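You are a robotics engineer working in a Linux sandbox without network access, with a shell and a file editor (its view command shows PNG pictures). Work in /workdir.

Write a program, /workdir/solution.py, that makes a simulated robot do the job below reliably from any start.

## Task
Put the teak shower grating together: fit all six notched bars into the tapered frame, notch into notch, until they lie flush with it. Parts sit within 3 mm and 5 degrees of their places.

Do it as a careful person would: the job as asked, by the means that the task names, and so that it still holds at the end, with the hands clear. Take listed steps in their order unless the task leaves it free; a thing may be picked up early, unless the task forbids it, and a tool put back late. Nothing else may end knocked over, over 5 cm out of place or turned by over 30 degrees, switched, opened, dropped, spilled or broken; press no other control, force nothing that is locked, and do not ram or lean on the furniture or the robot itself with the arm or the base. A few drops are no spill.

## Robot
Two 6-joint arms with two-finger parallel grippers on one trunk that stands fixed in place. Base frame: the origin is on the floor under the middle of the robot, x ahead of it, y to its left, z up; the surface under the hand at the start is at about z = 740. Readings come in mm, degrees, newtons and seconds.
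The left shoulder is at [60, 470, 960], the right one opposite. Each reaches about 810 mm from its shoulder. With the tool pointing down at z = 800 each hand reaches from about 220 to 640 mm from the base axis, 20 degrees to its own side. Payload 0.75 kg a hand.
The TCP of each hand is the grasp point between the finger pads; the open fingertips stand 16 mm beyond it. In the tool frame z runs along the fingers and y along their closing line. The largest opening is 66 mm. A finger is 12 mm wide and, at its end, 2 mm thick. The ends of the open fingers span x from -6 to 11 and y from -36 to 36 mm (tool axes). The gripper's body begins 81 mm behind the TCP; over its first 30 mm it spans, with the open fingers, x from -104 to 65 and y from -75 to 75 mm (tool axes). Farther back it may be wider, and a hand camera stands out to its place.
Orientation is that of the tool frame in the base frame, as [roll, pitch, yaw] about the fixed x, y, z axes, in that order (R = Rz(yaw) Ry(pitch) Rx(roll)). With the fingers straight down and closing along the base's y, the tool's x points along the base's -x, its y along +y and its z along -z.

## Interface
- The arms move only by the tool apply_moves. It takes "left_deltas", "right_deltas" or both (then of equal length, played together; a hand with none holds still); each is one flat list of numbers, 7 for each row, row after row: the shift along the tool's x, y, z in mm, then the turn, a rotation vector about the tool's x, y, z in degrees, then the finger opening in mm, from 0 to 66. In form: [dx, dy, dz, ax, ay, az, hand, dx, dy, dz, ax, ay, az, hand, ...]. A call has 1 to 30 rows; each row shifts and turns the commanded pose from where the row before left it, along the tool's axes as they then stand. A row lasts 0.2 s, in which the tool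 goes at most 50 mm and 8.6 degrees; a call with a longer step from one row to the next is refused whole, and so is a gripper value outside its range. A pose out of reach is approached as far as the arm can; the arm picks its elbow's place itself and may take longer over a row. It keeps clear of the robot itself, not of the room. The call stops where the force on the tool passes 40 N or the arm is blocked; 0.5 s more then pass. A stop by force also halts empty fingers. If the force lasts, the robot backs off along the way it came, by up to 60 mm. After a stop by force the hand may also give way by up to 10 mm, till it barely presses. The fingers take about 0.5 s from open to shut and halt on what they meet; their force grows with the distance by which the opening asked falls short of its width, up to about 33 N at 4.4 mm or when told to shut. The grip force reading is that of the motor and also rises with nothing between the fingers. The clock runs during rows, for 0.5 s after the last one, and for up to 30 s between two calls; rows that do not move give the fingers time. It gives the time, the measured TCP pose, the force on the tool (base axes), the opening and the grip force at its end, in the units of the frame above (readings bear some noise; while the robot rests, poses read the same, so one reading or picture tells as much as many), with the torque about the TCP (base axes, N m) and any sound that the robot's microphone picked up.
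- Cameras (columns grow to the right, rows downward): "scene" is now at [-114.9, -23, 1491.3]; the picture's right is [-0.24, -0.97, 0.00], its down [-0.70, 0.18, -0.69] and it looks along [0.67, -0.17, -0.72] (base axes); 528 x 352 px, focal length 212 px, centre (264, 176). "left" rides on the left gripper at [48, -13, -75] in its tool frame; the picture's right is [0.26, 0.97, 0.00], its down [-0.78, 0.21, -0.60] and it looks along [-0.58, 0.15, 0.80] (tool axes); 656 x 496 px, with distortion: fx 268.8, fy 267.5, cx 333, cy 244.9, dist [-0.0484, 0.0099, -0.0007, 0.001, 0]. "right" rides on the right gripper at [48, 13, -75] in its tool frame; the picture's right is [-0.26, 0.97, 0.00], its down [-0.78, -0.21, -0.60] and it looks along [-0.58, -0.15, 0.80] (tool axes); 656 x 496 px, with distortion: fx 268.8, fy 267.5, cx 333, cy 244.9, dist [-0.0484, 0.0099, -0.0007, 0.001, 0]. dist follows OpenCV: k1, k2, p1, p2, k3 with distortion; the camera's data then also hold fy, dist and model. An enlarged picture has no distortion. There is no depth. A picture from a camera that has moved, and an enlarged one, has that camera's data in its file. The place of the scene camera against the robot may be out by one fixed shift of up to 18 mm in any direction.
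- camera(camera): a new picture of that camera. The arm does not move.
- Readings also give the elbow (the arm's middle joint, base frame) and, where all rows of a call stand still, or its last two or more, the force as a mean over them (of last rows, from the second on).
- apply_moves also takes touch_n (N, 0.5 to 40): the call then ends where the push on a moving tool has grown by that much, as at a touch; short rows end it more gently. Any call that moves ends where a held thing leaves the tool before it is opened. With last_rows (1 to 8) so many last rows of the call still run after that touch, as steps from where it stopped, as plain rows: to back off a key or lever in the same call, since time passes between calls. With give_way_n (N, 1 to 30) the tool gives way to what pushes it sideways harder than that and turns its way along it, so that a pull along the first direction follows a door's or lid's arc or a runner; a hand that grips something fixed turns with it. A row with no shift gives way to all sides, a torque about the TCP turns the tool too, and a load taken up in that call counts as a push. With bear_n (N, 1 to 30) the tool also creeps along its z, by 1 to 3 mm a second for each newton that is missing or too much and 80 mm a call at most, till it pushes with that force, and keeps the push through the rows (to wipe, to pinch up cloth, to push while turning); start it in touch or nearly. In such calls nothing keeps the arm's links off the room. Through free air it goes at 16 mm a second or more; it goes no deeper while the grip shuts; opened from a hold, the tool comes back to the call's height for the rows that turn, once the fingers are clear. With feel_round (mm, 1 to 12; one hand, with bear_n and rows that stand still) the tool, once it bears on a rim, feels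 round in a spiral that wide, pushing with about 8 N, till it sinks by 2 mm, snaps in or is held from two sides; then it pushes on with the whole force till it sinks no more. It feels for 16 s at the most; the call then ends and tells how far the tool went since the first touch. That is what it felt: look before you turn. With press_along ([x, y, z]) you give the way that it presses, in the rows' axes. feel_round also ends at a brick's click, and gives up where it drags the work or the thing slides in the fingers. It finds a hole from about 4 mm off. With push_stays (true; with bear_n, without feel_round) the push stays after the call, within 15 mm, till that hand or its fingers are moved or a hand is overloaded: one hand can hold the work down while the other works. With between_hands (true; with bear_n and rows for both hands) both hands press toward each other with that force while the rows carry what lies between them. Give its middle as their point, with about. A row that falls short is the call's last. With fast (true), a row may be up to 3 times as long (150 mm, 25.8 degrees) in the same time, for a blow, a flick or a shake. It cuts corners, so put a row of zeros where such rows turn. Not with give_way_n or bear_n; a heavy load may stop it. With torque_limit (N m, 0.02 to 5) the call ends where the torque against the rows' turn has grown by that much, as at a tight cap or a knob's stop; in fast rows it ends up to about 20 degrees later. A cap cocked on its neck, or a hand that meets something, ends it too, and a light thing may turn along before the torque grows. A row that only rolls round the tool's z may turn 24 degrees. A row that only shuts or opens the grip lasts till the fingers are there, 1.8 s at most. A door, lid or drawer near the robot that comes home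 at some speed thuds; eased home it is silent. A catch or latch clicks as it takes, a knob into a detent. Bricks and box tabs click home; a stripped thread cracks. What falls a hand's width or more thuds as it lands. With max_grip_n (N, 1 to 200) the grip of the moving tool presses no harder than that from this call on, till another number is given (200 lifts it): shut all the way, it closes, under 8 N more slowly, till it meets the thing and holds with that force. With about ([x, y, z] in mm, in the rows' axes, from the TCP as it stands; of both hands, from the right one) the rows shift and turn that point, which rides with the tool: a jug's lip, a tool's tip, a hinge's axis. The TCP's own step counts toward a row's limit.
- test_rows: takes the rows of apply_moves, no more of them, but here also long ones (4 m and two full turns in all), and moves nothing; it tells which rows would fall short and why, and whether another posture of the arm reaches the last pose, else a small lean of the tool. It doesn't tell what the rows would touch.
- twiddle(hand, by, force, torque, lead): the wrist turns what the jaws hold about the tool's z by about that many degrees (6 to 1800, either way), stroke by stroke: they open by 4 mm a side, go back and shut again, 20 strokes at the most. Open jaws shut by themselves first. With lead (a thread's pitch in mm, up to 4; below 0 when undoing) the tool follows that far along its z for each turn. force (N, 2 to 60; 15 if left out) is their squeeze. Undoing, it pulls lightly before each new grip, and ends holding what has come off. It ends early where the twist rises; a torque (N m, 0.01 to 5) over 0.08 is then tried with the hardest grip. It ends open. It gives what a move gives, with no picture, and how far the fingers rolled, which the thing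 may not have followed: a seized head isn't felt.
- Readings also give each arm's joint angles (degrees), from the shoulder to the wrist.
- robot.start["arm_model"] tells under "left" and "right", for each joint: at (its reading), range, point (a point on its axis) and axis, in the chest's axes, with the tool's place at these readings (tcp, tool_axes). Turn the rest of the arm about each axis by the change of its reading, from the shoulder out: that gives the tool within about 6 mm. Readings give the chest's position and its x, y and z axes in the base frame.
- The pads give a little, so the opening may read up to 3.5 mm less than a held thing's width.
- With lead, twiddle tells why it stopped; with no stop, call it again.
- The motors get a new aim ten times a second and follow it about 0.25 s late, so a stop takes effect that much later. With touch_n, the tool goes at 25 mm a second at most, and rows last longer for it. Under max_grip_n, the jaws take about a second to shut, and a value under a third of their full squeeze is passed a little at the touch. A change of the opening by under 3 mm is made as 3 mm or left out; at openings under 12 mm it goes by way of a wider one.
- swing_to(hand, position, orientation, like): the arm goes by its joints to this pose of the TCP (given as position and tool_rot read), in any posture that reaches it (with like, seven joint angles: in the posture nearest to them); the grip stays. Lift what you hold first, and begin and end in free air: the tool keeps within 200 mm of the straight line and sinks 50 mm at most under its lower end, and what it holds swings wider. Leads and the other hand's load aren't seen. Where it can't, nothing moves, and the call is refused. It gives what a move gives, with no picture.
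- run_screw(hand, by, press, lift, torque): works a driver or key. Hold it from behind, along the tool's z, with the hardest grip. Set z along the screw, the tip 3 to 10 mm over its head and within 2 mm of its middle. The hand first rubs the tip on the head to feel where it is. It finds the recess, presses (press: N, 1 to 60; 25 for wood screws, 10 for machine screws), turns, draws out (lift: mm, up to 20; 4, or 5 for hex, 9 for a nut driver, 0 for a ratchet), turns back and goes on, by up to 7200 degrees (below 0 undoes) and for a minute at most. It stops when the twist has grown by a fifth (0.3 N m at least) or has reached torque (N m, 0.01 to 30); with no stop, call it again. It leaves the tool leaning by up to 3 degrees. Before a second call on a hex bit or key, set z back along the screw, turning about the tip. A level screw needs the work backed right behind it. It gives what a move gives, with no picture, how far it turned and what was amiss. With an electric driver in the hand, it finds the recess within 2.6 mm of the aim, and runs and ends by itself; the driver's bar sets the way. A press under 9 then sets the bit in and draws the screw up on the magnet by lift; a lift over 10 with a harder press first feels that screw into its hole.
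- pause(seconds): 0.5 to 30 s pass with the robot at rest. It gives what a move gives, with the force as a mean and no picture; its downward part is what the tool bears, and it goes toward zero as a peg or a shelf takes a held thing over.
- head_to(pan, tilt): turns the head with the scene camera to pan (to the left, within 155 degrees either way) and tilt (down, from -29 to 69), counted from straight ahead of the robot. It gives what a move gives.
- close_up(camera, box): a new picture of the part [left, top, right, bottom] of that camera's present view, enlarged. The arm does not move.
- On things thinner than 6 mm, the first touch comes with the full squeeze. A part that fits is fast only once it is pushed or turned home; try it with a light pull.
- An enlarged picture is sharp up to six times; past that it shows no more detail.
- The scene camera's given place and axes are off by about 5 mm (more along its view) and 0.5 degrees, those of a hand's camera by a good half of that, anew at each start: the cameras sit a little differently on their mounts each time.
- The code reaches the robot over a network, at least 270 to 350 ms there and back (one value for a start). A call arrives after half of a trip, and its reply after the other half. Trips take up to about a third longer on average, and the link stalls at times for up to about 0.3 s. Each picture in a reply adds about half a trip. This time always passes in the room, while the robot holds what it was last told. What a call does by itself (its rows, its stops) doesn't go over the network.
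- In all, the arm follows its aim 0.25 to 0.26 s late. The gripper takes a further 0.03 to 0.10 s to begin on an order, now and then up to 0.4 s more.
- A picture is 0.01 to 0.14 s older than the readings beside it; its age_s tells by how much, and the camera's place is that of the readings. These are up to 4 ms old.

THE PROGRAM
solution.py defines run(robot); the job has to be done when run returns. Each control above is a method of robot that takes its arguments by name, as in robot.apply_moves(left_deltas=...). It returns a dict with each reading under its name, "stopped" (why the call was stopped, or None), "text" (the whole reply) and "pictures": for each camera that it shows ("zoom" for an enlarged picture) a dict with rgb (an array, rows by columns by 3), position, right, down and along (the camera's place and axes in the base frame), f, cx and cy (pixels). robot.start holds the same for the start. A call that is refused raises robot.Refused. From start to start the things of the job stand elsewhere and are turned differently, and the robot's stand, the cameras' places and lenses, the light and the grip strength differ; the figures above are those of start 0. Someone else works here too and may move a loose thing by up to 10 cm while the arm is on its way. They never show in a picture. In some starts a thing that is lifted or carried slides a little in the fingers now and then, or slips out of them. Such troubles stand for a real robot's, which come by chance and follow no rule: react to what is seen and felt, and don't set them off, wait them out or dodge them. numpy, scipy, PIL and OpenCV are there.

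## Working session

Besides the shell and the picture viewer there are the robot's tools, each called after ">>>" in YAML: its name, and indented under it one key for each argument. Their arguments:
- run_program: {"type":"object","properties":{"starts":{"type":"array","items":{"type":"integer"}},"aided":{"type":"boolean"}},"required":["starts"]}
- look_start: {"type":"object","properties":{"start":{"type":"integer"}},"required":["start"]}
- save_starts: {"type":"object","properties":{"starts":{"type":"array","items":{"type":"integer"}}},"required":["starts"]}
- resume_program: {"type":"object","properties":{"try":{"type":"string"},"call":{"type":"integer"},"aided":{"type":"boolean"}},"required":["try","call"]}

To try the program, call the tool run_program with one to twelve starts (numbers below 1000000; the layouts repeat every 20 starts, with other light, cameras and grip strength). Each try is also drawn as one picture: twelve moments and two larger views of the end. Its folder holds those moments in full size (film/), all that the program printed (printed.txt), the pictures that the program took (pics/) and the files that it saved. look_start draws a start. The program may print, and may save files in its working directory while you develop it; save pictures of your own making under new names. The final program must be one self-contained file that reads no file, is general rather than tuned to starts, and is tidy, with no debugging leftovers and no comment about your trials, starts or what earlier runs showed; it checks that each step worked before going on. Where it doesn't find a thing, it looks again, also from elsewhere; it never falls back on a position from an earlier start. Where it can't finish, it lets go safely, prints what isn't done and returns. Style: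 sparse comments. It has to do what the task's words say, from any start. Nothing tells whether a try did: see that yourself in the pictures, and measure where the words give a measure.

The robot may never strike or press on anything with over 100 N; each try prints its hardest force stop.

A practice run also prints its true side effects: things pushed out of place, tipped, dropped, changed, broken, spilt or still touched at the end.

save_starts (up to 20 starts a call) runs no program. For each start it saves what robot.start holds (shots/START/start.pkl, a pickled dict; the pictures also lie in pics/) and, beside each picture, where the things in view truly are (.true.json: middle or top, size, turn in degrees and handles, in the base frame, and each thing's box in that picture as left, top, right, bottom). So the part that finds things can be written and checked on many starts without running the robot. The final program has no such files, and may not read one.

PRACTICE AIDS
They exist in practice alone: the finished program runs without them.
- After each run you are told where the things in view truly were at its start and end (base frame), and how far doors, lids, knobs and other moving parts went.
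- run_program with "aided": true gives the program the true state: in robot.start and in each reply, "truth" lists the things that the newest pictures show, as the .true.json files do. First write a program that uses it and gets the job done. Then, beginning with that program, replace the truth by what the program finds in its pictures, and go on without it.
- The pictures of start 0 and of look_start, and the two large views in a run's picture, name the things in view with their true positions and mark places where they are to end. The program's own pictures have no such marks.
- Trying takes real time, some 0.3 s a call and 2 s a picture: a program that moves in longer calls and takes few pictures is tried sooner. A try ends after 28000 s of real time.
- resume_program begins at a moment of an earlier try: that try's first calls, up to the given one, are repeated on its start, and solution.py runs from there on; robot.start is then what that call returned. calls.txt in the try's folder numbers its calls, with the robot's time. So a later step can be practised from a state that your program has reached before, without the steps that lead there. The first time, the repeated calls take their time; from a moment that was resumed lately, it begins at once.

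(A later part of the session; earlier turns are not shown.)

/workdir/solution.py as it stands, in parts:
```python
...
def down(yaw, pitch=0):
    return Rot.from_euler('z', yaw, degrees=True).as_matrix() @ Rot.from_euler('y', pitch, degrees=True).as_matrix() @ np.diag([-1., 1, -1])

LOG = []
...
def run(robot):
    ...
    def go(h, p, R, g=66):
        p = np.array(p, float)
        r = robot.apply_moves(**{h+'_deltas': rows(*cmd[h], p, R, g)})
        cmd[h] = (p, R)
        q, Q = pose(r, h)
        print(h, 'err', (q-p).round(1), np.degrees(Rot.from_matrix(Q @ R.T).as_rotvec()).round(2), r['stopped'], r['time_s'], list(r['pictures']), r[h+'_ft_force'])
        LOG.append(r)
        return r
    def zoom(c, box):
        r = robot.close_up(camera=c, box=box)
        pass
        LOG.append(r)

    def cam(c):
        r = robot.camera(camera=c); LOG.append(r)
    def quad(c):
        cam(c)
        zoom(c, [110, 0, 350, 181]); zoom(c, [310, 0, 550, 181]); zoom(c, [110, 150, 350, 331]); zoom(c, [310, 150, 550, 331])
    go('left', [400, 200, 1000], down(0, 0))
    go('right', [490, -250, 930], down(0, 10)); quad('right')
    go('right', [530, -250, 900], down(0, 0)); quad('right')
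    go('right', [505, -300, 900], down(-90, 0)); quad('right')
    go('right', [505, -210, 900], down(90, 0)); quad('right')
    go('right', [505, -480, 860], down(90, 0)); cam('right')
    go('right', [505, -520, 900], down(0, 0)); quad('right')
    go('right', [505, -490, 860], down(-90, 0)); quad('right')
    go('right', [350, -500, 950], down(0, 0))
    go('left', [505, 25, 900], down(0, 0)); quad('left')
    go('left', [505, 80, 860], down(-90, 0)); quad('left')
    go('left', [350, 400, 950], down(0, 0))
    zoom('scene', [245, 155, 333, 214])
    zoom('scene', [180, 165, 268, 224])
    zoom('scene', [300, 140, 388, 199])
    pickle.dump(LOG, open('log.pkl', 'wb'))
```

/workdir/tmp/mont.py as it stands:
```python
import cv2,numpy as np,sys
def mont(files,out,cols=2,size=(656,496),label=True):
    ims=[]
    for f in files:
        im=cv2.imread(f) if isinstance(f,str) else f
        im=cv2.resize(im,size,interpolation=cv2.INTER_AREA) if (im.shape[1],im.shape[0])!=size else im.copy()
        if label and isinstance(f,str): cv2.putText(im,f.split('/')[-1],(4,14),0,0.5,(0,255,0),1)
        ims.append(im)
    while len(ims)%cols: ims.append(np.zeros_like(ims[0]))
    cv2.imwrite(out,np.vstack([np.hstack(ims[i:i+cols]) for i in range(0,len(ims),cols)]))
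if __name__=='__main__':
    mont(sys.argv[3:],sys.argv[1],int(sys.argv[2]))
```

View /workdir/tmp/a.png

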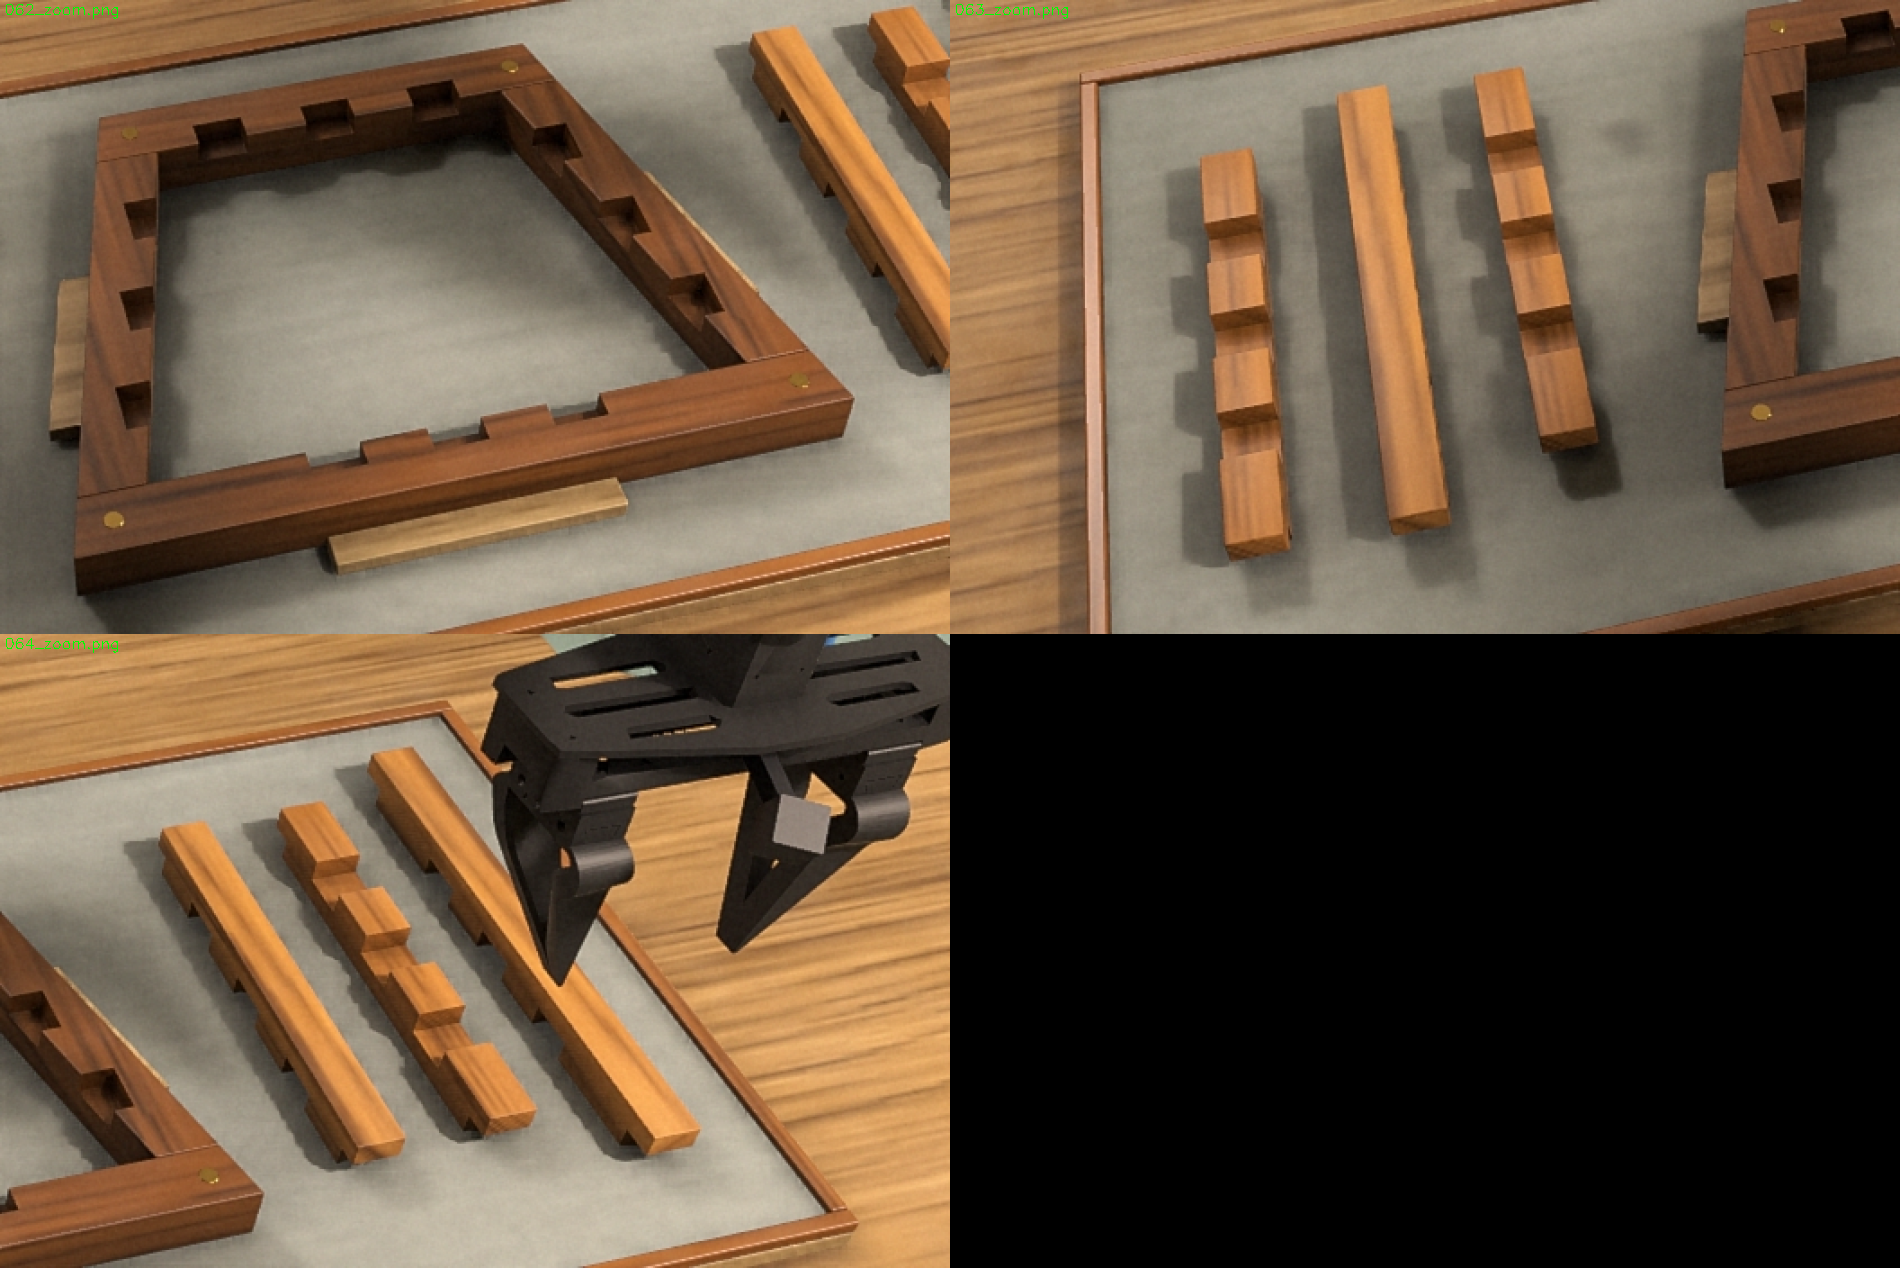

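View /workdir/tmp/b.png

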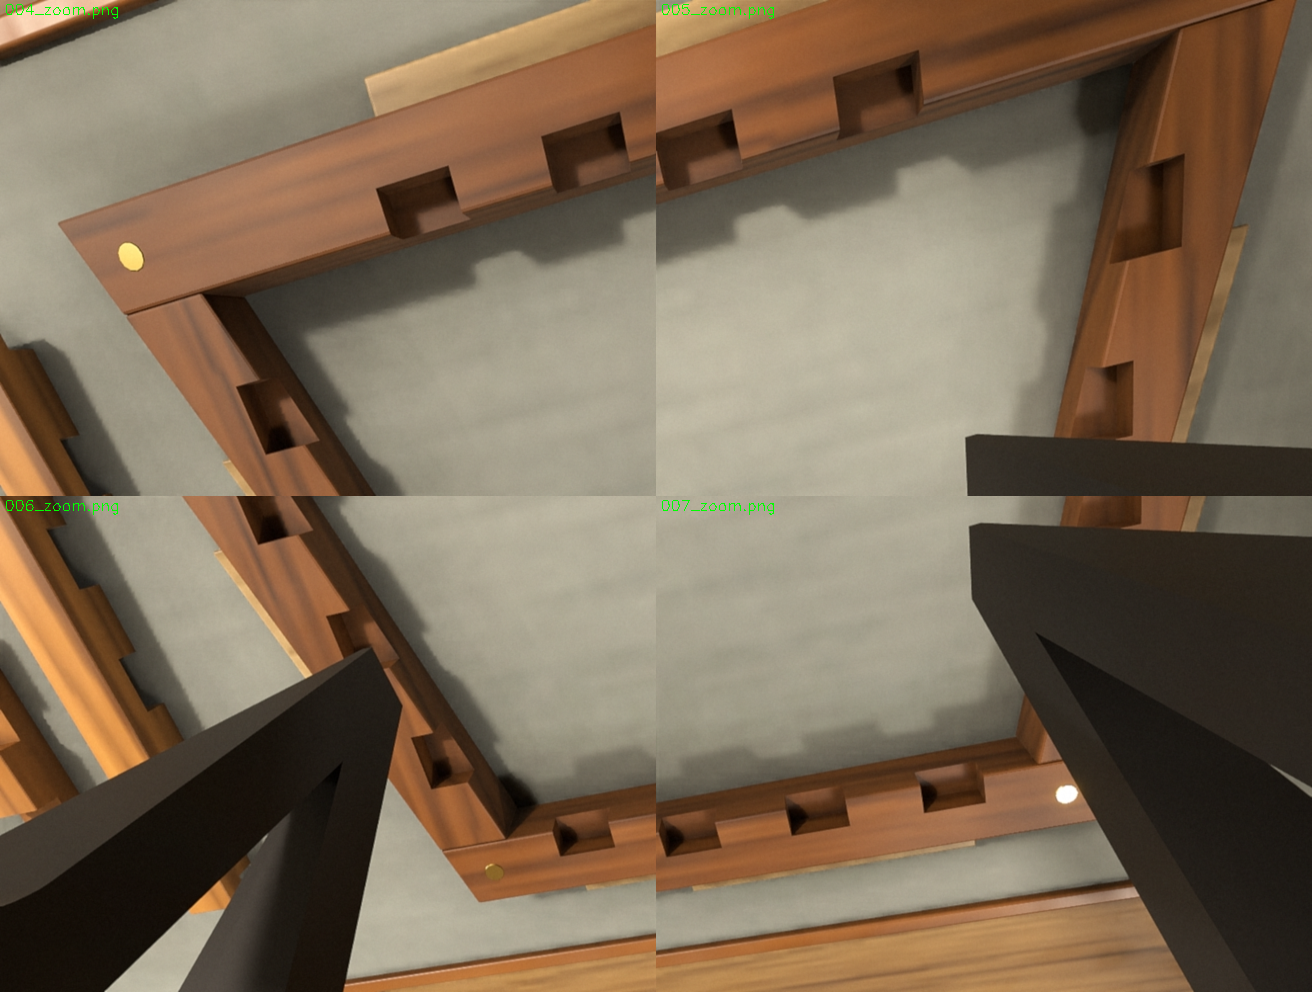

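```bash
cd /workdir; cat > tmp/util.py <<'EOF'
import cv2,json,numpy as np
from scipy.spatial.transform import Rotation as Rot
def load(path):
    d=json.load(open(path.replace('.png','.json'))); d={k:(np.array(v) if isinstance(v,list) else v) for k,v in d.items()}
    d['rgb']=cv2.imread(path)[:,:,::-1].copy(); return d
def camRt(p):
    R=np.array([p['right'],p['down'],p['along']]); U,_,V=np.linalg.svd(R); return U@V,np.array(p['position'],float)
def proj(p,R,c,X):
    q=(np.asarray(X,float)-c)@R.T; x=q[...,0]/q[...,2]; y=q[...,1]/q[...,2]
    if 'dist' in p:
        k1,k2,p1,p2,k3=p['dist']; r2=x*x+y*y; s=1+k1*r2+k2*r2*r2+k3*r2**3
        x,y=x*s+2*p1*x*y+p2*(r2+2*x*x),y*s+p1*(r2+2*y*y)+2*p2*x*y
    return np.stack([p['f']*x+p['cx'],p.get('fy',p['f'])*y+p['cy']],-1)
def rect(p,R,c,cen,z,hx,hy,s=4,grid=10):
    xs=cen[0]+np.arange(hx*s,-hx*s-1,-1)/s; ys=cen[1]+np.arange(hy*s,-hy*s-1,-1)/s
    X=np.stack(list(np.meshgrid(xs,ys,indexing='ij'))+[np.full((len(xs),len(ys)),z)],-1)
    uv=proj(p,R,c,X).astype(np.float32)
    im=cv2.remap(p['rgb'],uv[...,0],uv[...,1],cv2.INTER_CUBIC)[:,:,::-1].copy()
    if grid:
        for v in range(-hx//grid*grid,hx+1,grid):
            r=int((hx-v)*s); cv2.line(im,(0,r),(12,r),(0,255,0),1); cv2.putText(im,str(v),(14,r+4),0,.35,(0,255,0),1)
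        for v in range(-hy//grid*grid,hy+1,grid):
            r=int((hy-v)*s); cv2.line(im,(r,0),(r,12),(0,255,0),1); cv2.putText(im,str(v),(r-10,24),0,.35,(0,255,0),1)
    return im
EOF
python3 - <<'EOF'
import sys; sys.path.insert(0,'tmp')
from util import *
from scipy.optimize import least_squares
p=load('runs/004_start0/pics/062_zoom.png'); R,c=camRt(p); print({k:v for k,v in p.items() if k!='rgb'})
uv=np.array([[100,118],[524,44],[853,398],[75,559]])*528/950
def res(x):
    X=np.array([[622,-250+x[6],778],[622,-250-x[6],778],[388,-410,778],[388,-90,778]])
    return np.r_[(proj(p,Rot.from_rotvec(x[:3]).as_matrix()@R,c+x[3:6],X)-uv).ravel(),x[3:6]/20]
s=least_squares(res,[0,0,0,0,0,0,101.5]); print(s.x,np.degrees(s.x[:3]),s.fun)
x=s.x; R2=Rot.from_rotvec(x[:3]).as_matrix()@R; c2=c+x[3:6]
cv2.imwrite('tmp/a.png',rect(p,R2,c2,[505,-250],778,130,170))
p=load('runs/004_start0/pics/063_zoom.png'); a=rect(p,R2,c2,[505,25],774,140,90)
p=load('runs/004_start0/pics/064_zoom.png'); b=rect(p,R2,c2,[505,-530],774,140,90)
cv2.imwrite('tmp/b.png',np.hstack([a,b]))
EOF
```

```text
{'position': array([-114.9,  -23. , 1491.3]), 'right': array([-0.2423, -0.9702,  0.    ]), 'down': array([-0.7034,  0.1756, -0.6888]), 'along': array([ 0.6682, -0.1669, -0.725 ]), 'f': 1263.9, 'cx': 114.8, 'cy': 125.3, 'age_s': 0.024}
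[ 5.36739579e-03  1.23948188e-02 -3.14986482e-03  1.71548675e+00
 -5.03355512e+00  5.43552352e+00  1.01316902e+02] [ 0.30752913  0.71017081 -0.18047396] [-0.04521665  0.18969781 -0.11014955 -0.15181046  0.11254785  0.15087086
  0.02889657 -0.18835246  0.08577434 -0.25167776  0.27177618]
```

View /workdir/tmp/a.png

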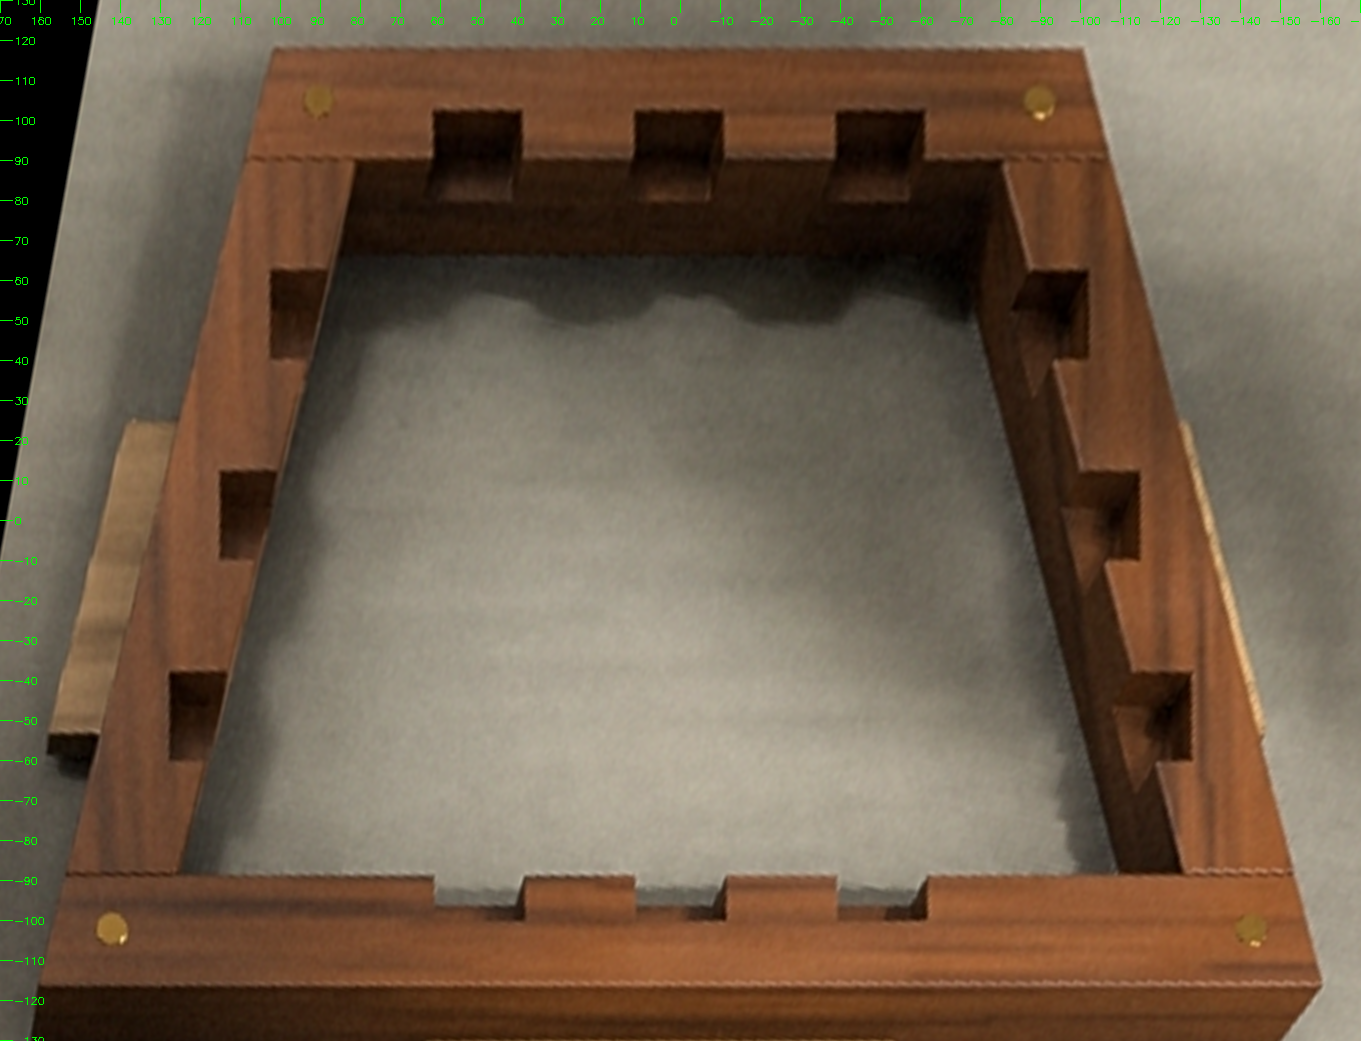

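View /workdir/tmp/b.png

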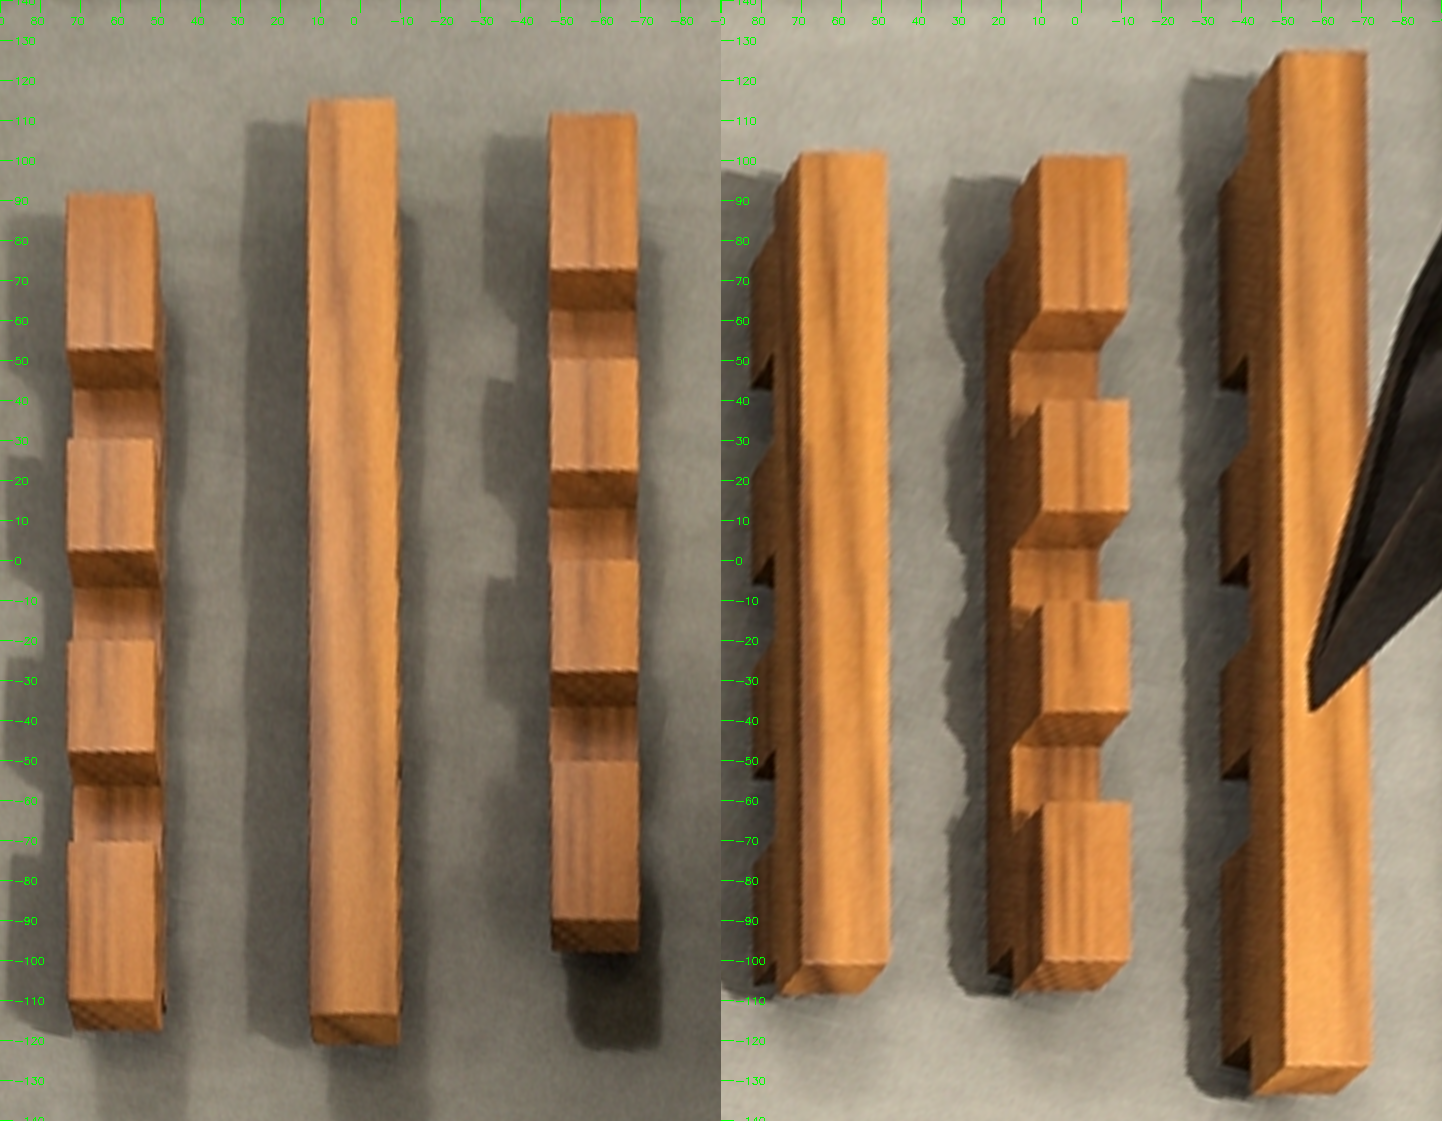

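```bash
cd /workdir; cat > tmp/vis0.py <<'EOF'
import numpy as np, cv2
from scipy.spatial.transform import Rotation as Rot
def pose(R=np.eye(3), p=(0,0,0)):
    T=np.eye(4); T[:3,:3]=R; T[:3,3]=p; return T
def rot(v): return Rot.from_rotvec(v).as_matrix()
def rz(d): return rot([0,0,np.radians(d)])
def ap(T,P): return P@T[:3,:3].T+T[:3,3]
inv=np.linalg.inv
def box(x0,x1,y0,y1,z0,z1): return ([(x0,y0),(x1,y0),(x1,y1),(x0,y1)],z0,z1)
class Shape:
    def __init__(s,prisms,step=2.0):
        N=[];D=[];E=[]
        for poly,z0,z1 in prisms:
            q=np.array(poly,float)
            if np.sum(q[:,0]*np.roll(q[:,1],-1)-q[:,1]*np.roll(q[:,0],-1))<0: q=q[::-1]
            e=np.roll(q,-1,0)-q; n=np.c_[e[:,1],-e[:,0],np.zeros(4)]/np.linalg.norm(e,axis=1)[:,None]
            up=np.array([0,0,1.])
            N.append(np.r_[n,[up,-up]]); D.append(np.r_[(n[:,:2]*q).sum(1),z1,-z0])
            for i in range(4):
                a,b=q[i],q[(i+1)%4]
                E+= [(np.r_[a,z1],np.r_[b,z1],n[i],up),(np.r_[a,z0],np.r_[b,z0],n[i],-up),(np.r_[a,z0],np.r_[a,z1],n[i],n[i-1])]
        s.N=np.array(N); s.D=np.array(D)
        P=[];T=[];A=[];B=[];I=[]
        for k,(a,b,n1,n2) in enumerate(E):
            L=np.linalg.norm(b-a); m=max(1,int((L-2)/step)); t=(1+(np.arange(m)+.5)*(L-2)/m)/L
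            P.append(a+t[:,None]*(b-a)); T+=[(b-a)/L]*m; A+=[n1]*m; B+=[n2]*m; I+=[k]*m
        P=np.concatenate(P);T,A,B,I=map(np.array,(T,A,B,I))
        i1,i2,i3=[s.inside(P+.3*d) for d in (A-B,B-A,A+B)]
        k=~i1&~i2&~i3
        s.P,s.T,s.A,s.B,s.I=P[k],T[k],A[k],B[k],I[k]
    def inside(s,P):
        return ((np.einsum('mkj,nj->nmk',s.N,P)-s.D)<0).all(2).any(1)
    def hit(s,O,V):
        # distance (in V) of first hit from the one origin O
        a=s.D-s.N@O; b=np.einsum('mkj,nj->nmk',s.N,V); b=np.where(abs(b)<1e-9,1e-9,b); t=a/b
        t0=np.where(b<0,t,-np.inf).max(2); t1=np.where(b>0,t,np.inf).min(2)
        return np.where((t0<t1)&(t0>0),t0,np.inf).min(1)
def frame_prisms(L=117,Li=89.5,W=130.75,Wi=103.5,g=11.3,pe=101,ps=114.5,d=11,H=26,k=.25):
    out=[]; wo=lambda x:W-k*x; wi=lambda x:Wi-k*x
    for s in (1,-1):
        def trap(x0,x1,z0,z1): out.append(([(x0,-wo(x0)),(x1,-wo(x1)),(x1,wo(x1)),(x0,wo(x0))],z0,z1))
        trap(s*Li,s*L,-H,-d); trap(s*pe,s*L,-d,0)
        for y in (-25,25): out.append(box(s*Li,s*pe,y-25+g,y+25-g,-d,0))
        for t in (1,-1): out.append(([(s*Li,t*(50+g)),(s*pe,t*(50+g)),(s*pe,t*wo(s*pe)),(s*Li,t*wo(s*Li))],-d,0))
        def side(x0,x1,y0,y1,z0,z1): out.append(([(x0,s*y0),(x1,s*y1),(x1,s*wo(x1)),(x0,s*wo(x0))],z0,z1))
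        side(-Li,Li,wi(-Li),wi(Li),-H,-d)
        xs=[-Li,-50-g,-50+g,-g,g,50-g,50+g,Li]
        for i in range(7):
            a,b=xs[i:i+2]
            if i%2: y=ps-k*(a+b)/2; side(a,b,y,y,-d,0)
            else: side(a,b,wi(a),wi(b),-d,0)
    return out
def bar_prisms(half,sh,bearer,g=11.3,w=11,d=11):
    e=half if bearer else sh
    xs=[-e,-50-g,-50+g,-g,g,50-g,50+g,e]
    if bearer: return [box(-sh,sh,-w,w,-22,-d)]+[box(xs[i],xs[i+1],-w,w,-d,0) for i in (0,2,4,6)]
    return [box(-half,half,-w,w,-d,0)]+[box(xs[i],xs[i+1],-w,w,-22,-d) for i in (0,2,4,6)]
class View:
    def __init__(s,p):
        s.rgb=p['rgb']; s.f=np.array([p['f'],p.get('fy',p['f'])]); s.c=np.array([p['cx'],p['cy']]); s.dist=p.get('dist')
        U,_,V=np.linalg.svd(np.array([p['right'],p['down'],p['along']]).T); s.T=pose(U@V,p['position'])
        s.lin=np.log(cv2.GaussianBlur(s.rgb.astype(np.float32),(0,0),.7)+12)
        s.img=cv2.GaussianBlur(s.rgb.astype(np.float32),(0,0),.7)
    def px(s,q):
        x=q[...,:2]/np.maximum(q[...,2:],1e-3)
        if s.dist is not None:
            k1,k2,p1,p2,k3=s.dist; r2=np.minimum((x*x).sum(-1),4); u,v=x[...,0],x[...,1]; m=1+r2*(k1+r2*(k2+r2*k3))
            x=np.stack([u*m+2*p1*u*v+p2*(r2+2*u*u),v*m+p1*(r2+2*v*v)+2*p2*u*v],-1)
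        return x*s.f+s.c-OFF
OFF=0.0
def visible(v,shape,T,others=()):
    # T: object->camera
    q=ap(T,shape.P); uv=v.px(q); h,w=v.rgb.shape[:2]
    k=np.where((q[:,2]>20)&(uv[:,0]>3)&(uv[:,0]<w-4)&(uv[:,1]>3)&(uv[:,1]<h-4))[0]
    for sh,To in [(shape,T)]+list(others):
        Ti=inv(To); p=ap(T,shape.P[k]+.05*(shape.A[k]+shape.B[k]))
        k=k[sh.hit(Ti[:3,3],p@Ti[:3,:3].T)>.9995]
    return k
def measure(v,shape,T,k,R,dark=0):
    q=ap(T,shape.P[k]); uv=v.px(q); t=v.px(q+.5*shape.T[k]@T[:3,:3].T)-uv; t/=np.linalg.norm(t,axis=1)[:,None]+1e-9
    n=np.c_[-t[:,1],t[:,0]]
    o=np.arange(-R-2,R+2.01,.5)
    g=(uv[:,None,None]+o[None,:,None,None]*n[:,None,None]+np.array([-1.5,0,1.5])[None,None,:,None]*t[:,None,None]).astype(np.float32).reshape(len(k),-1,2)
    prof=cv2.remap(v.img,g[...,0],g[...,1],cv2.INTER_LINEAR,borderMode=cv2.BORDER_REPLICATE).reshape(len(k),len(o),3,3).mean(2)
    d=np.linalg.norm(prof[:,2:]-prof[:,:-2],axis=2); oo=o[1:-1]
    d2=d*np.exp(-.5*(oo/R)**2); d2[:,[0,-1]]=0
    d2[:,1:-1]*=(d[:,1:-1]>=d[:,2:])&(d[:,1:-1]>=d[:,:-2])
    j=np.clip(d2.argmax(1),1,len(oo)-2); i=np.arange(len(k)); a,b,c=d[i,j-1],d[i,j],d[i,j+1]
    off=oo[j]+.5*np.clip(.5*(a-c)/np.minimum(a-2*b+c,-1e-6),-1,1)
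    ok=(d2.max(1)>4)
    if dark:
        sat=(prof[...,0]-prof[...,2]); ok&=~(((prof.max(2)<dark)&(sat<12)).sum(1)>3)
    return uv+off[:,None]*n,n,np.where(ok,np.minimum(b/25,1),0),off
def fit(views,shape,T,sched=(24,16,10,6,4,3,2),dark=0,others=()):
    for R in sched:
        obs=[]
        for v in views:
            k=visible(v,shape,T,others)
            if len(k)>3:
                Rv=max(2,R*v.f[0]/views[0].f[0]); obs.append((v,k,Rv)+measure(v,shape,T,k,Rv,dark))
        for it in range(5):
            H=np.zeros((6,6)); g=np.zeros(6)
            for v,k,Rv,m,n,w,_ in obs:
                q=ap(T,shape.P[k]); r=((m-v.px(q))*n).sum(1)
                dq=np.stack([((v.px(q+e*.01)-v.px(q))*n).sum(1)/.01 for e in np.eye(3)],1)@T[:3,:3]
                J=np.c_[dq,np.cross(shape.P[k],dq)]; s=Rv/4
                ww=w/(1+(r/s)**2)**2/s**2; H+=J.T@(J*ww[:,None]); g+=J.T@(ww*r)
            x=np.linalg.solve(H+np.diag([1e-3]*3+[10]*3),g); T=T@pose(rot(x[3:]),x[:3])
    return T,obs
def draw(v,shape,T,others=(),s=2,im=None,col=(0,255,0)):
    if im is None: im=cv2.resize(v.rgb[:,:,::-1],None,fx=s,fy=s,interpolation=cv2.INTER_CUBIC)
    k=visible(v,shape,T,others)
    for u in v.px(ap(T,shape.P[k])): cv2.circle(im,tuple(np.round(((u+.5)*s-.5)*8).astype(int)),8,col,-1,cv2.LINE_AA,3)
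    return im
EOF
cat > tmp/t1.py <<'EOF'
import sys; sys.path.insert(0,'tmp')
from vis0 import *
from util import load
from mont import mont
import time
F=Shape(frame_prisms()); print(len(F.P))
W=pose(p=[505,-250,778])
d='runs/004_start0/pics/'
ims=[]
for names in (['003_right','004_zoom','005_zoom','006_zoom','007_zoom'],['010_right','011_zoom','012_zoom','013_zoom','014_zoom'],['017_right','018_zoom','019_zoom','020_zoom','021_zoom'],['024_right','025_zoom','026_zoom','027_zoom','028_zoom'],['030_right'],['062_zoom']):
    vs=[View(load(d+n+'.png')) for n in names]
    T0=inv(vs[0].T)@W; t=time.time()
    T,obs=fit(vs[:1],F,T0,(30,30,24,24,16,16,10,6,4,3,2),dark=70)
    T,obs=fit(vs,F,T,(3,2,1.5),dark=70)
    C=W@inv(T); print(names[0],(C[:3,3]-vs[0].T[:3,3]).round(1),np.degrees(Rot.from_matrix(C[:3,:3]@vs[0].T[:3,:3].T).as_rotvec()).round(2),time.time()-t)
    ims.append(draw(vs[0],F,T))
mont(ims,'tmp/a.png',3)
EOF
python3 tmp/t1.py
```

```text
2087
003_right [ 7.9 -5.5 -0.5] [-0.73  1.93  0.91] 0.5070414543151855
010_right [ 7.1 -7.3 -0.8] [-0.67  1.74  0.91] 0.32807374000549316
017_right [ 1.2 -7.8 -3.2] [-0.56  1.92  0.75] 0.306488037109375
024_right [ 7.3 -1.  -1.6] [-0.8   1.87  0.82] 0.33587026596069336
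030_right [ -5.   13.1 -18.2] [ 1.63 -0.13 -1.93] 0.4348185062408447
062_zoom [ 2.4 -2.2  0.4] [0.48 0.03 0.24] 0.4117558002471924
```

View /workdir/tmp/a.png

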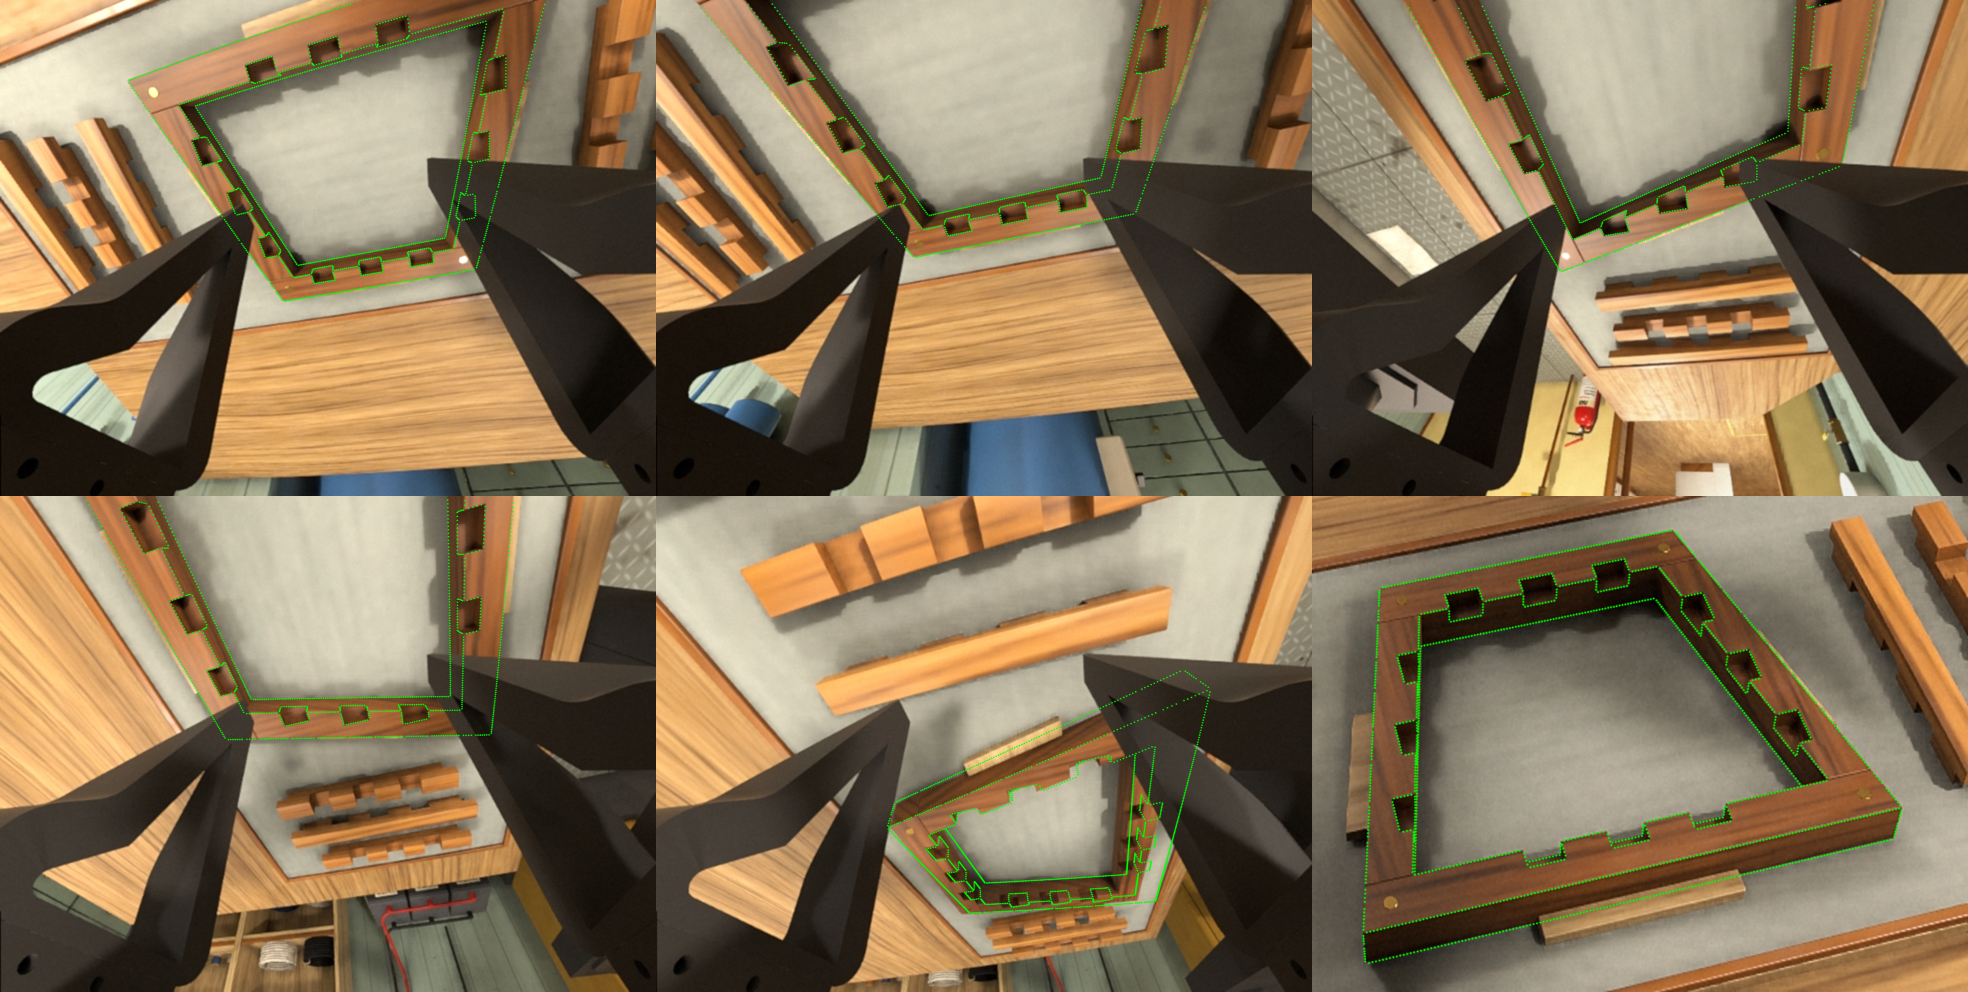

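```bash
cd /workdir; cat > tmp/t2.py <<'EOF'
import sys; sys.path.insert(0,'tmp')
import vis0
from vis0 import *
from util import load
from scipy.optimize import least_squares
def edges(prisms):
    E=[]
    for poly,z0,z1 in prisms:
        q=np.array(poly,float)
        if np.sum(q[:,0]*np.roll(q[:,1],-1)-q[:,1]*np.roll(q[:,0],-1))<0: q=q[::-1]
        for i in range(4):
            a,b=q[i],q[(i+1)%4]
            E+= [(np.r_[a,z1],np.r_[b,z1]),(np.r_[a,z0],np.r_[b,z0]),(np.r_[a,z0],np.r_[a,z1])]
    return np.array(E)
def geofit(maker,par,free,sets,W,first=(30,30,24,24,16,16,10,6,4,3,2),init=None):
    Ts=[]
    F=Shape(maker(**par),1.0)
    for i,vs in enumerate(sets):
        T,_=fit(vs[:1],F,init[i] if init else inv(vs[0].T)@W,first,dark=70); Ts.append(T)
    for it in range(3):
        F=Shape(maker(**par),1.0); E0=edges(maker(**par))
        a,b=E0[F.I,0],E0[F.I,1]; t=(((F.P-a)*(b-a)).sum(1)/((b-a)**2).sum(1))[:,None]
        dP=[]
        for k in free:
            E=edges(maker(**{**par,k:par[k]+.01})); dP.append((E[F.I,0]*(1-t)+E[F.I,1]*t-F.P)/.01)
        dP=np.array(dP); obs=[]
        for i,vs in enumerate(sets):
            use=vs[1:] or vs
            Ts[i],o=fit(use,F,Ts[i],(5,4,3),dark=70); obs.append(o)
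        def res(x):
            out=[]; P=F.P+np.tensordot(x[:len(free)],dP,1)
            for i,o in enumerate(obs):
                y=x[len(free)+6*i:][:6]; T=Ts[i]@pose(rot(y[3:]/100),y[:3])
                for v,k,Rv,m,n,w,_ in o: out.append((((m-v.px(ap(T,P[k])))*n).sum(1))*(w>.5))
            return np.concatenate(out)
        s=least_squares(res,np.zeros(len(free)+6*len(sets)),loss='cauchy',f_scale=.4)
        for k,d in zip(free,s.x): par[k]+=d
        print({k:round(float(par[k]),2) for k in free},np.median(abs(s.fun[s.fun!=0])))
    return Ts
if __name__=='__main__':
  d='runs/004_start0/pics/'
  sets=[[View(load(d+n+'.png')) for n in names] for names in (['003_right','004_zoom','005_zoom','006_zoom','007_zoom'],['010_right','011_zoom','012_zoom','013_zoom','014_zoom'],['017_right','018_zoom','019_zoom','020_zoom','021_zoom'],['024_right','025_zoom','026_zoom','027_zoom','028_zoom'])]
  for off in (0,0.5):
    vis0.OFF=off
    par=dict(L=117,Li=89.5,W=130.75,Wi=103.5,g=11.3,pe=101,ps=114.5,d=11,H=26,k=.25)
    Ts=geofit(frame_prisms,par,['L','Li','W','Wi','g','pe','ps','d','H'],sets,pose(p=[505,-250,778]))
    F=Shape(frame_prisms(**par))
    for vs,T in zip(sets,Ts):
        for v in vs:
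            k=visible(v,F,T)
            if len(k)<50: continue
            m,n,w,o=measure(v,F,T,k,3,70); g=(w>.5)&(abs(o)<1.5)
            print(np.linalg.lstsq(n[g],o[g],rcond=None)[0].round(2),end=' ')
        print()
EOF
python3 tmp/t2.py
```

```text
{'L': 116.5, 'Li': 89.07, 'W': 129.81, 'Wi': 102.45, 'g': 11.2, 'pe': 100.89, 'ps': 114.3, 'd': 11.41, 'H': 25.27} 0.1888893136677735
{'L': 116.49, 'Li': 89.05, 'W': 129.79, 'Wi': 102.42, 'g': 11.21, 'pe': 100.88, 'ps': 114.27, 'd': 11.41, 'H': 25.26} 0.18892644832295927
{'L': 116.49, 'Li': 89.06, 'W': 129.79, 'Wi': 102.42, 'g': 11.21, 'pe': 100.88, 'ps': 114.27, 'd': 11.41, 'H': 25.26} 0.1893166978364901
[-0.13 -0.17] [0.15 0.17] [ 0.13 -0.1 ] [-0.08  0.  ] [-0.31 -0.13] 
[-0.62 -0.78] [-0.4  -0.35] [-0.14 -0.26] [ 0.29 -0.19] [0.23 0.3 ] 
[-0.31 -0.13] [-0.09 -0.04] [-0.02  0.32] [0.21 0.13] [-0.26 -0.14] 
[-0.3  -0.24] [0.08 0.25] [-0.05 -0.11] [ 0.05 -0.35] [0.01 0.08] 
{'L': 116.51, 'Li': 89.07, 'W': 129.82, 'Wi': 102.46, 'g': 11.21, 'pe': 100.9, 'ps': 114.3, 'd': 11.41, 'H': 25.26} 0.1840272801469653
{'L': 116.49, 'Li': 89.06, 'W': 129.78, 'Wi': 102.42, 'g': 11.21, 'pe': 100.89, 'ps': 114.27, 'd': 11.41, 'H': 25.25} 0.1867905592840034
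{'L': 116.49, 'Li': 89.06, 'W': 129.78, 'Wi': 102.42, 'g': 11.21, 'pe': 100.89, 'ps': 114.27, 'd': 11.41, 'H': 25.25} 0.18667741403330254
[0.16 0.13] [0.12 0.15] [ 0.08 -0.07] [-0.02  0.03] [-0.35 -0.09] 
[-0.38 -0.52] [-0.45 -0.41] [-0.12 -0.32] [ 0.33 -0.19] [0.23 0.33] 
[-0.    0.19] [-0.12 -0.08] [-0.03  0.34] [0.27 0.13] [-0.26 -0.1 ] 
[-0.    0.04] [0.03 0.14] [-0.04 -0.13] [ 0.09 -0.33] [0.02 0.12] 
```

```bash
cd /workdir; python3 - <<'EOF'
s=open('solution.py').read()
i=s.index("    def cam(c)")
s=s[:i]+'''
    def cam(c):
        r = robot.camera(camera=c); LOG.append(r)
    go('left', [400, 200, 1000], down(0, 0))
    go('right', [480, -250, 840], down(0, 0)); cam('right')
    zoom('right', [280, 150, 390, 233]); zoom('right', [250, 120, 430, 256])
    go('right', [480, -250, 850], down(0, 0))
    p0 = np.array([480, -250, 850.])
    S = []
    for ax in range(3):
        for d in list(range(1, 9)) + list(range(7, -9, -1)) + list(range(-7, 1)):
            p = p0.copy(); p[ax] += d * (1.5 if ax < 2 else 2)
            r = go('right', p, down(0, 0)); S.append((p, 0, r))
    for d in list(range(1, 7)) + list(range(5, -7, -1)) + list(range(-5, 1)):
        r = go('right', p0, down(d * .4, 0)); S.append((p0, d * .4, r))
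    pickle.dump(S, open('steps.pkl', 'wb'))
    go('right', [505, -370, 850], down(-90, 0))
    go('right', [505, -370, 815], down(-90, 0)); cam('right')
    zoom('right', [150, 200, 330, 336]); zoom('right', [310, 170, 490, 306])
    go('right', [505, -370, 860], down(-90, 0))
    go('right', [505, -560, 860], down(0, 0))
    go('right', [505, -560, 830], down(0, 0)); cam('right')
    go('right', [505, -530, 850], down(0, 0)); cam('right')
    pickle.dump(LOG, open('log.pkl', 'wb'))
'''
open('solution.py','w').write(s)
EOF
```

```text
(no output)
```

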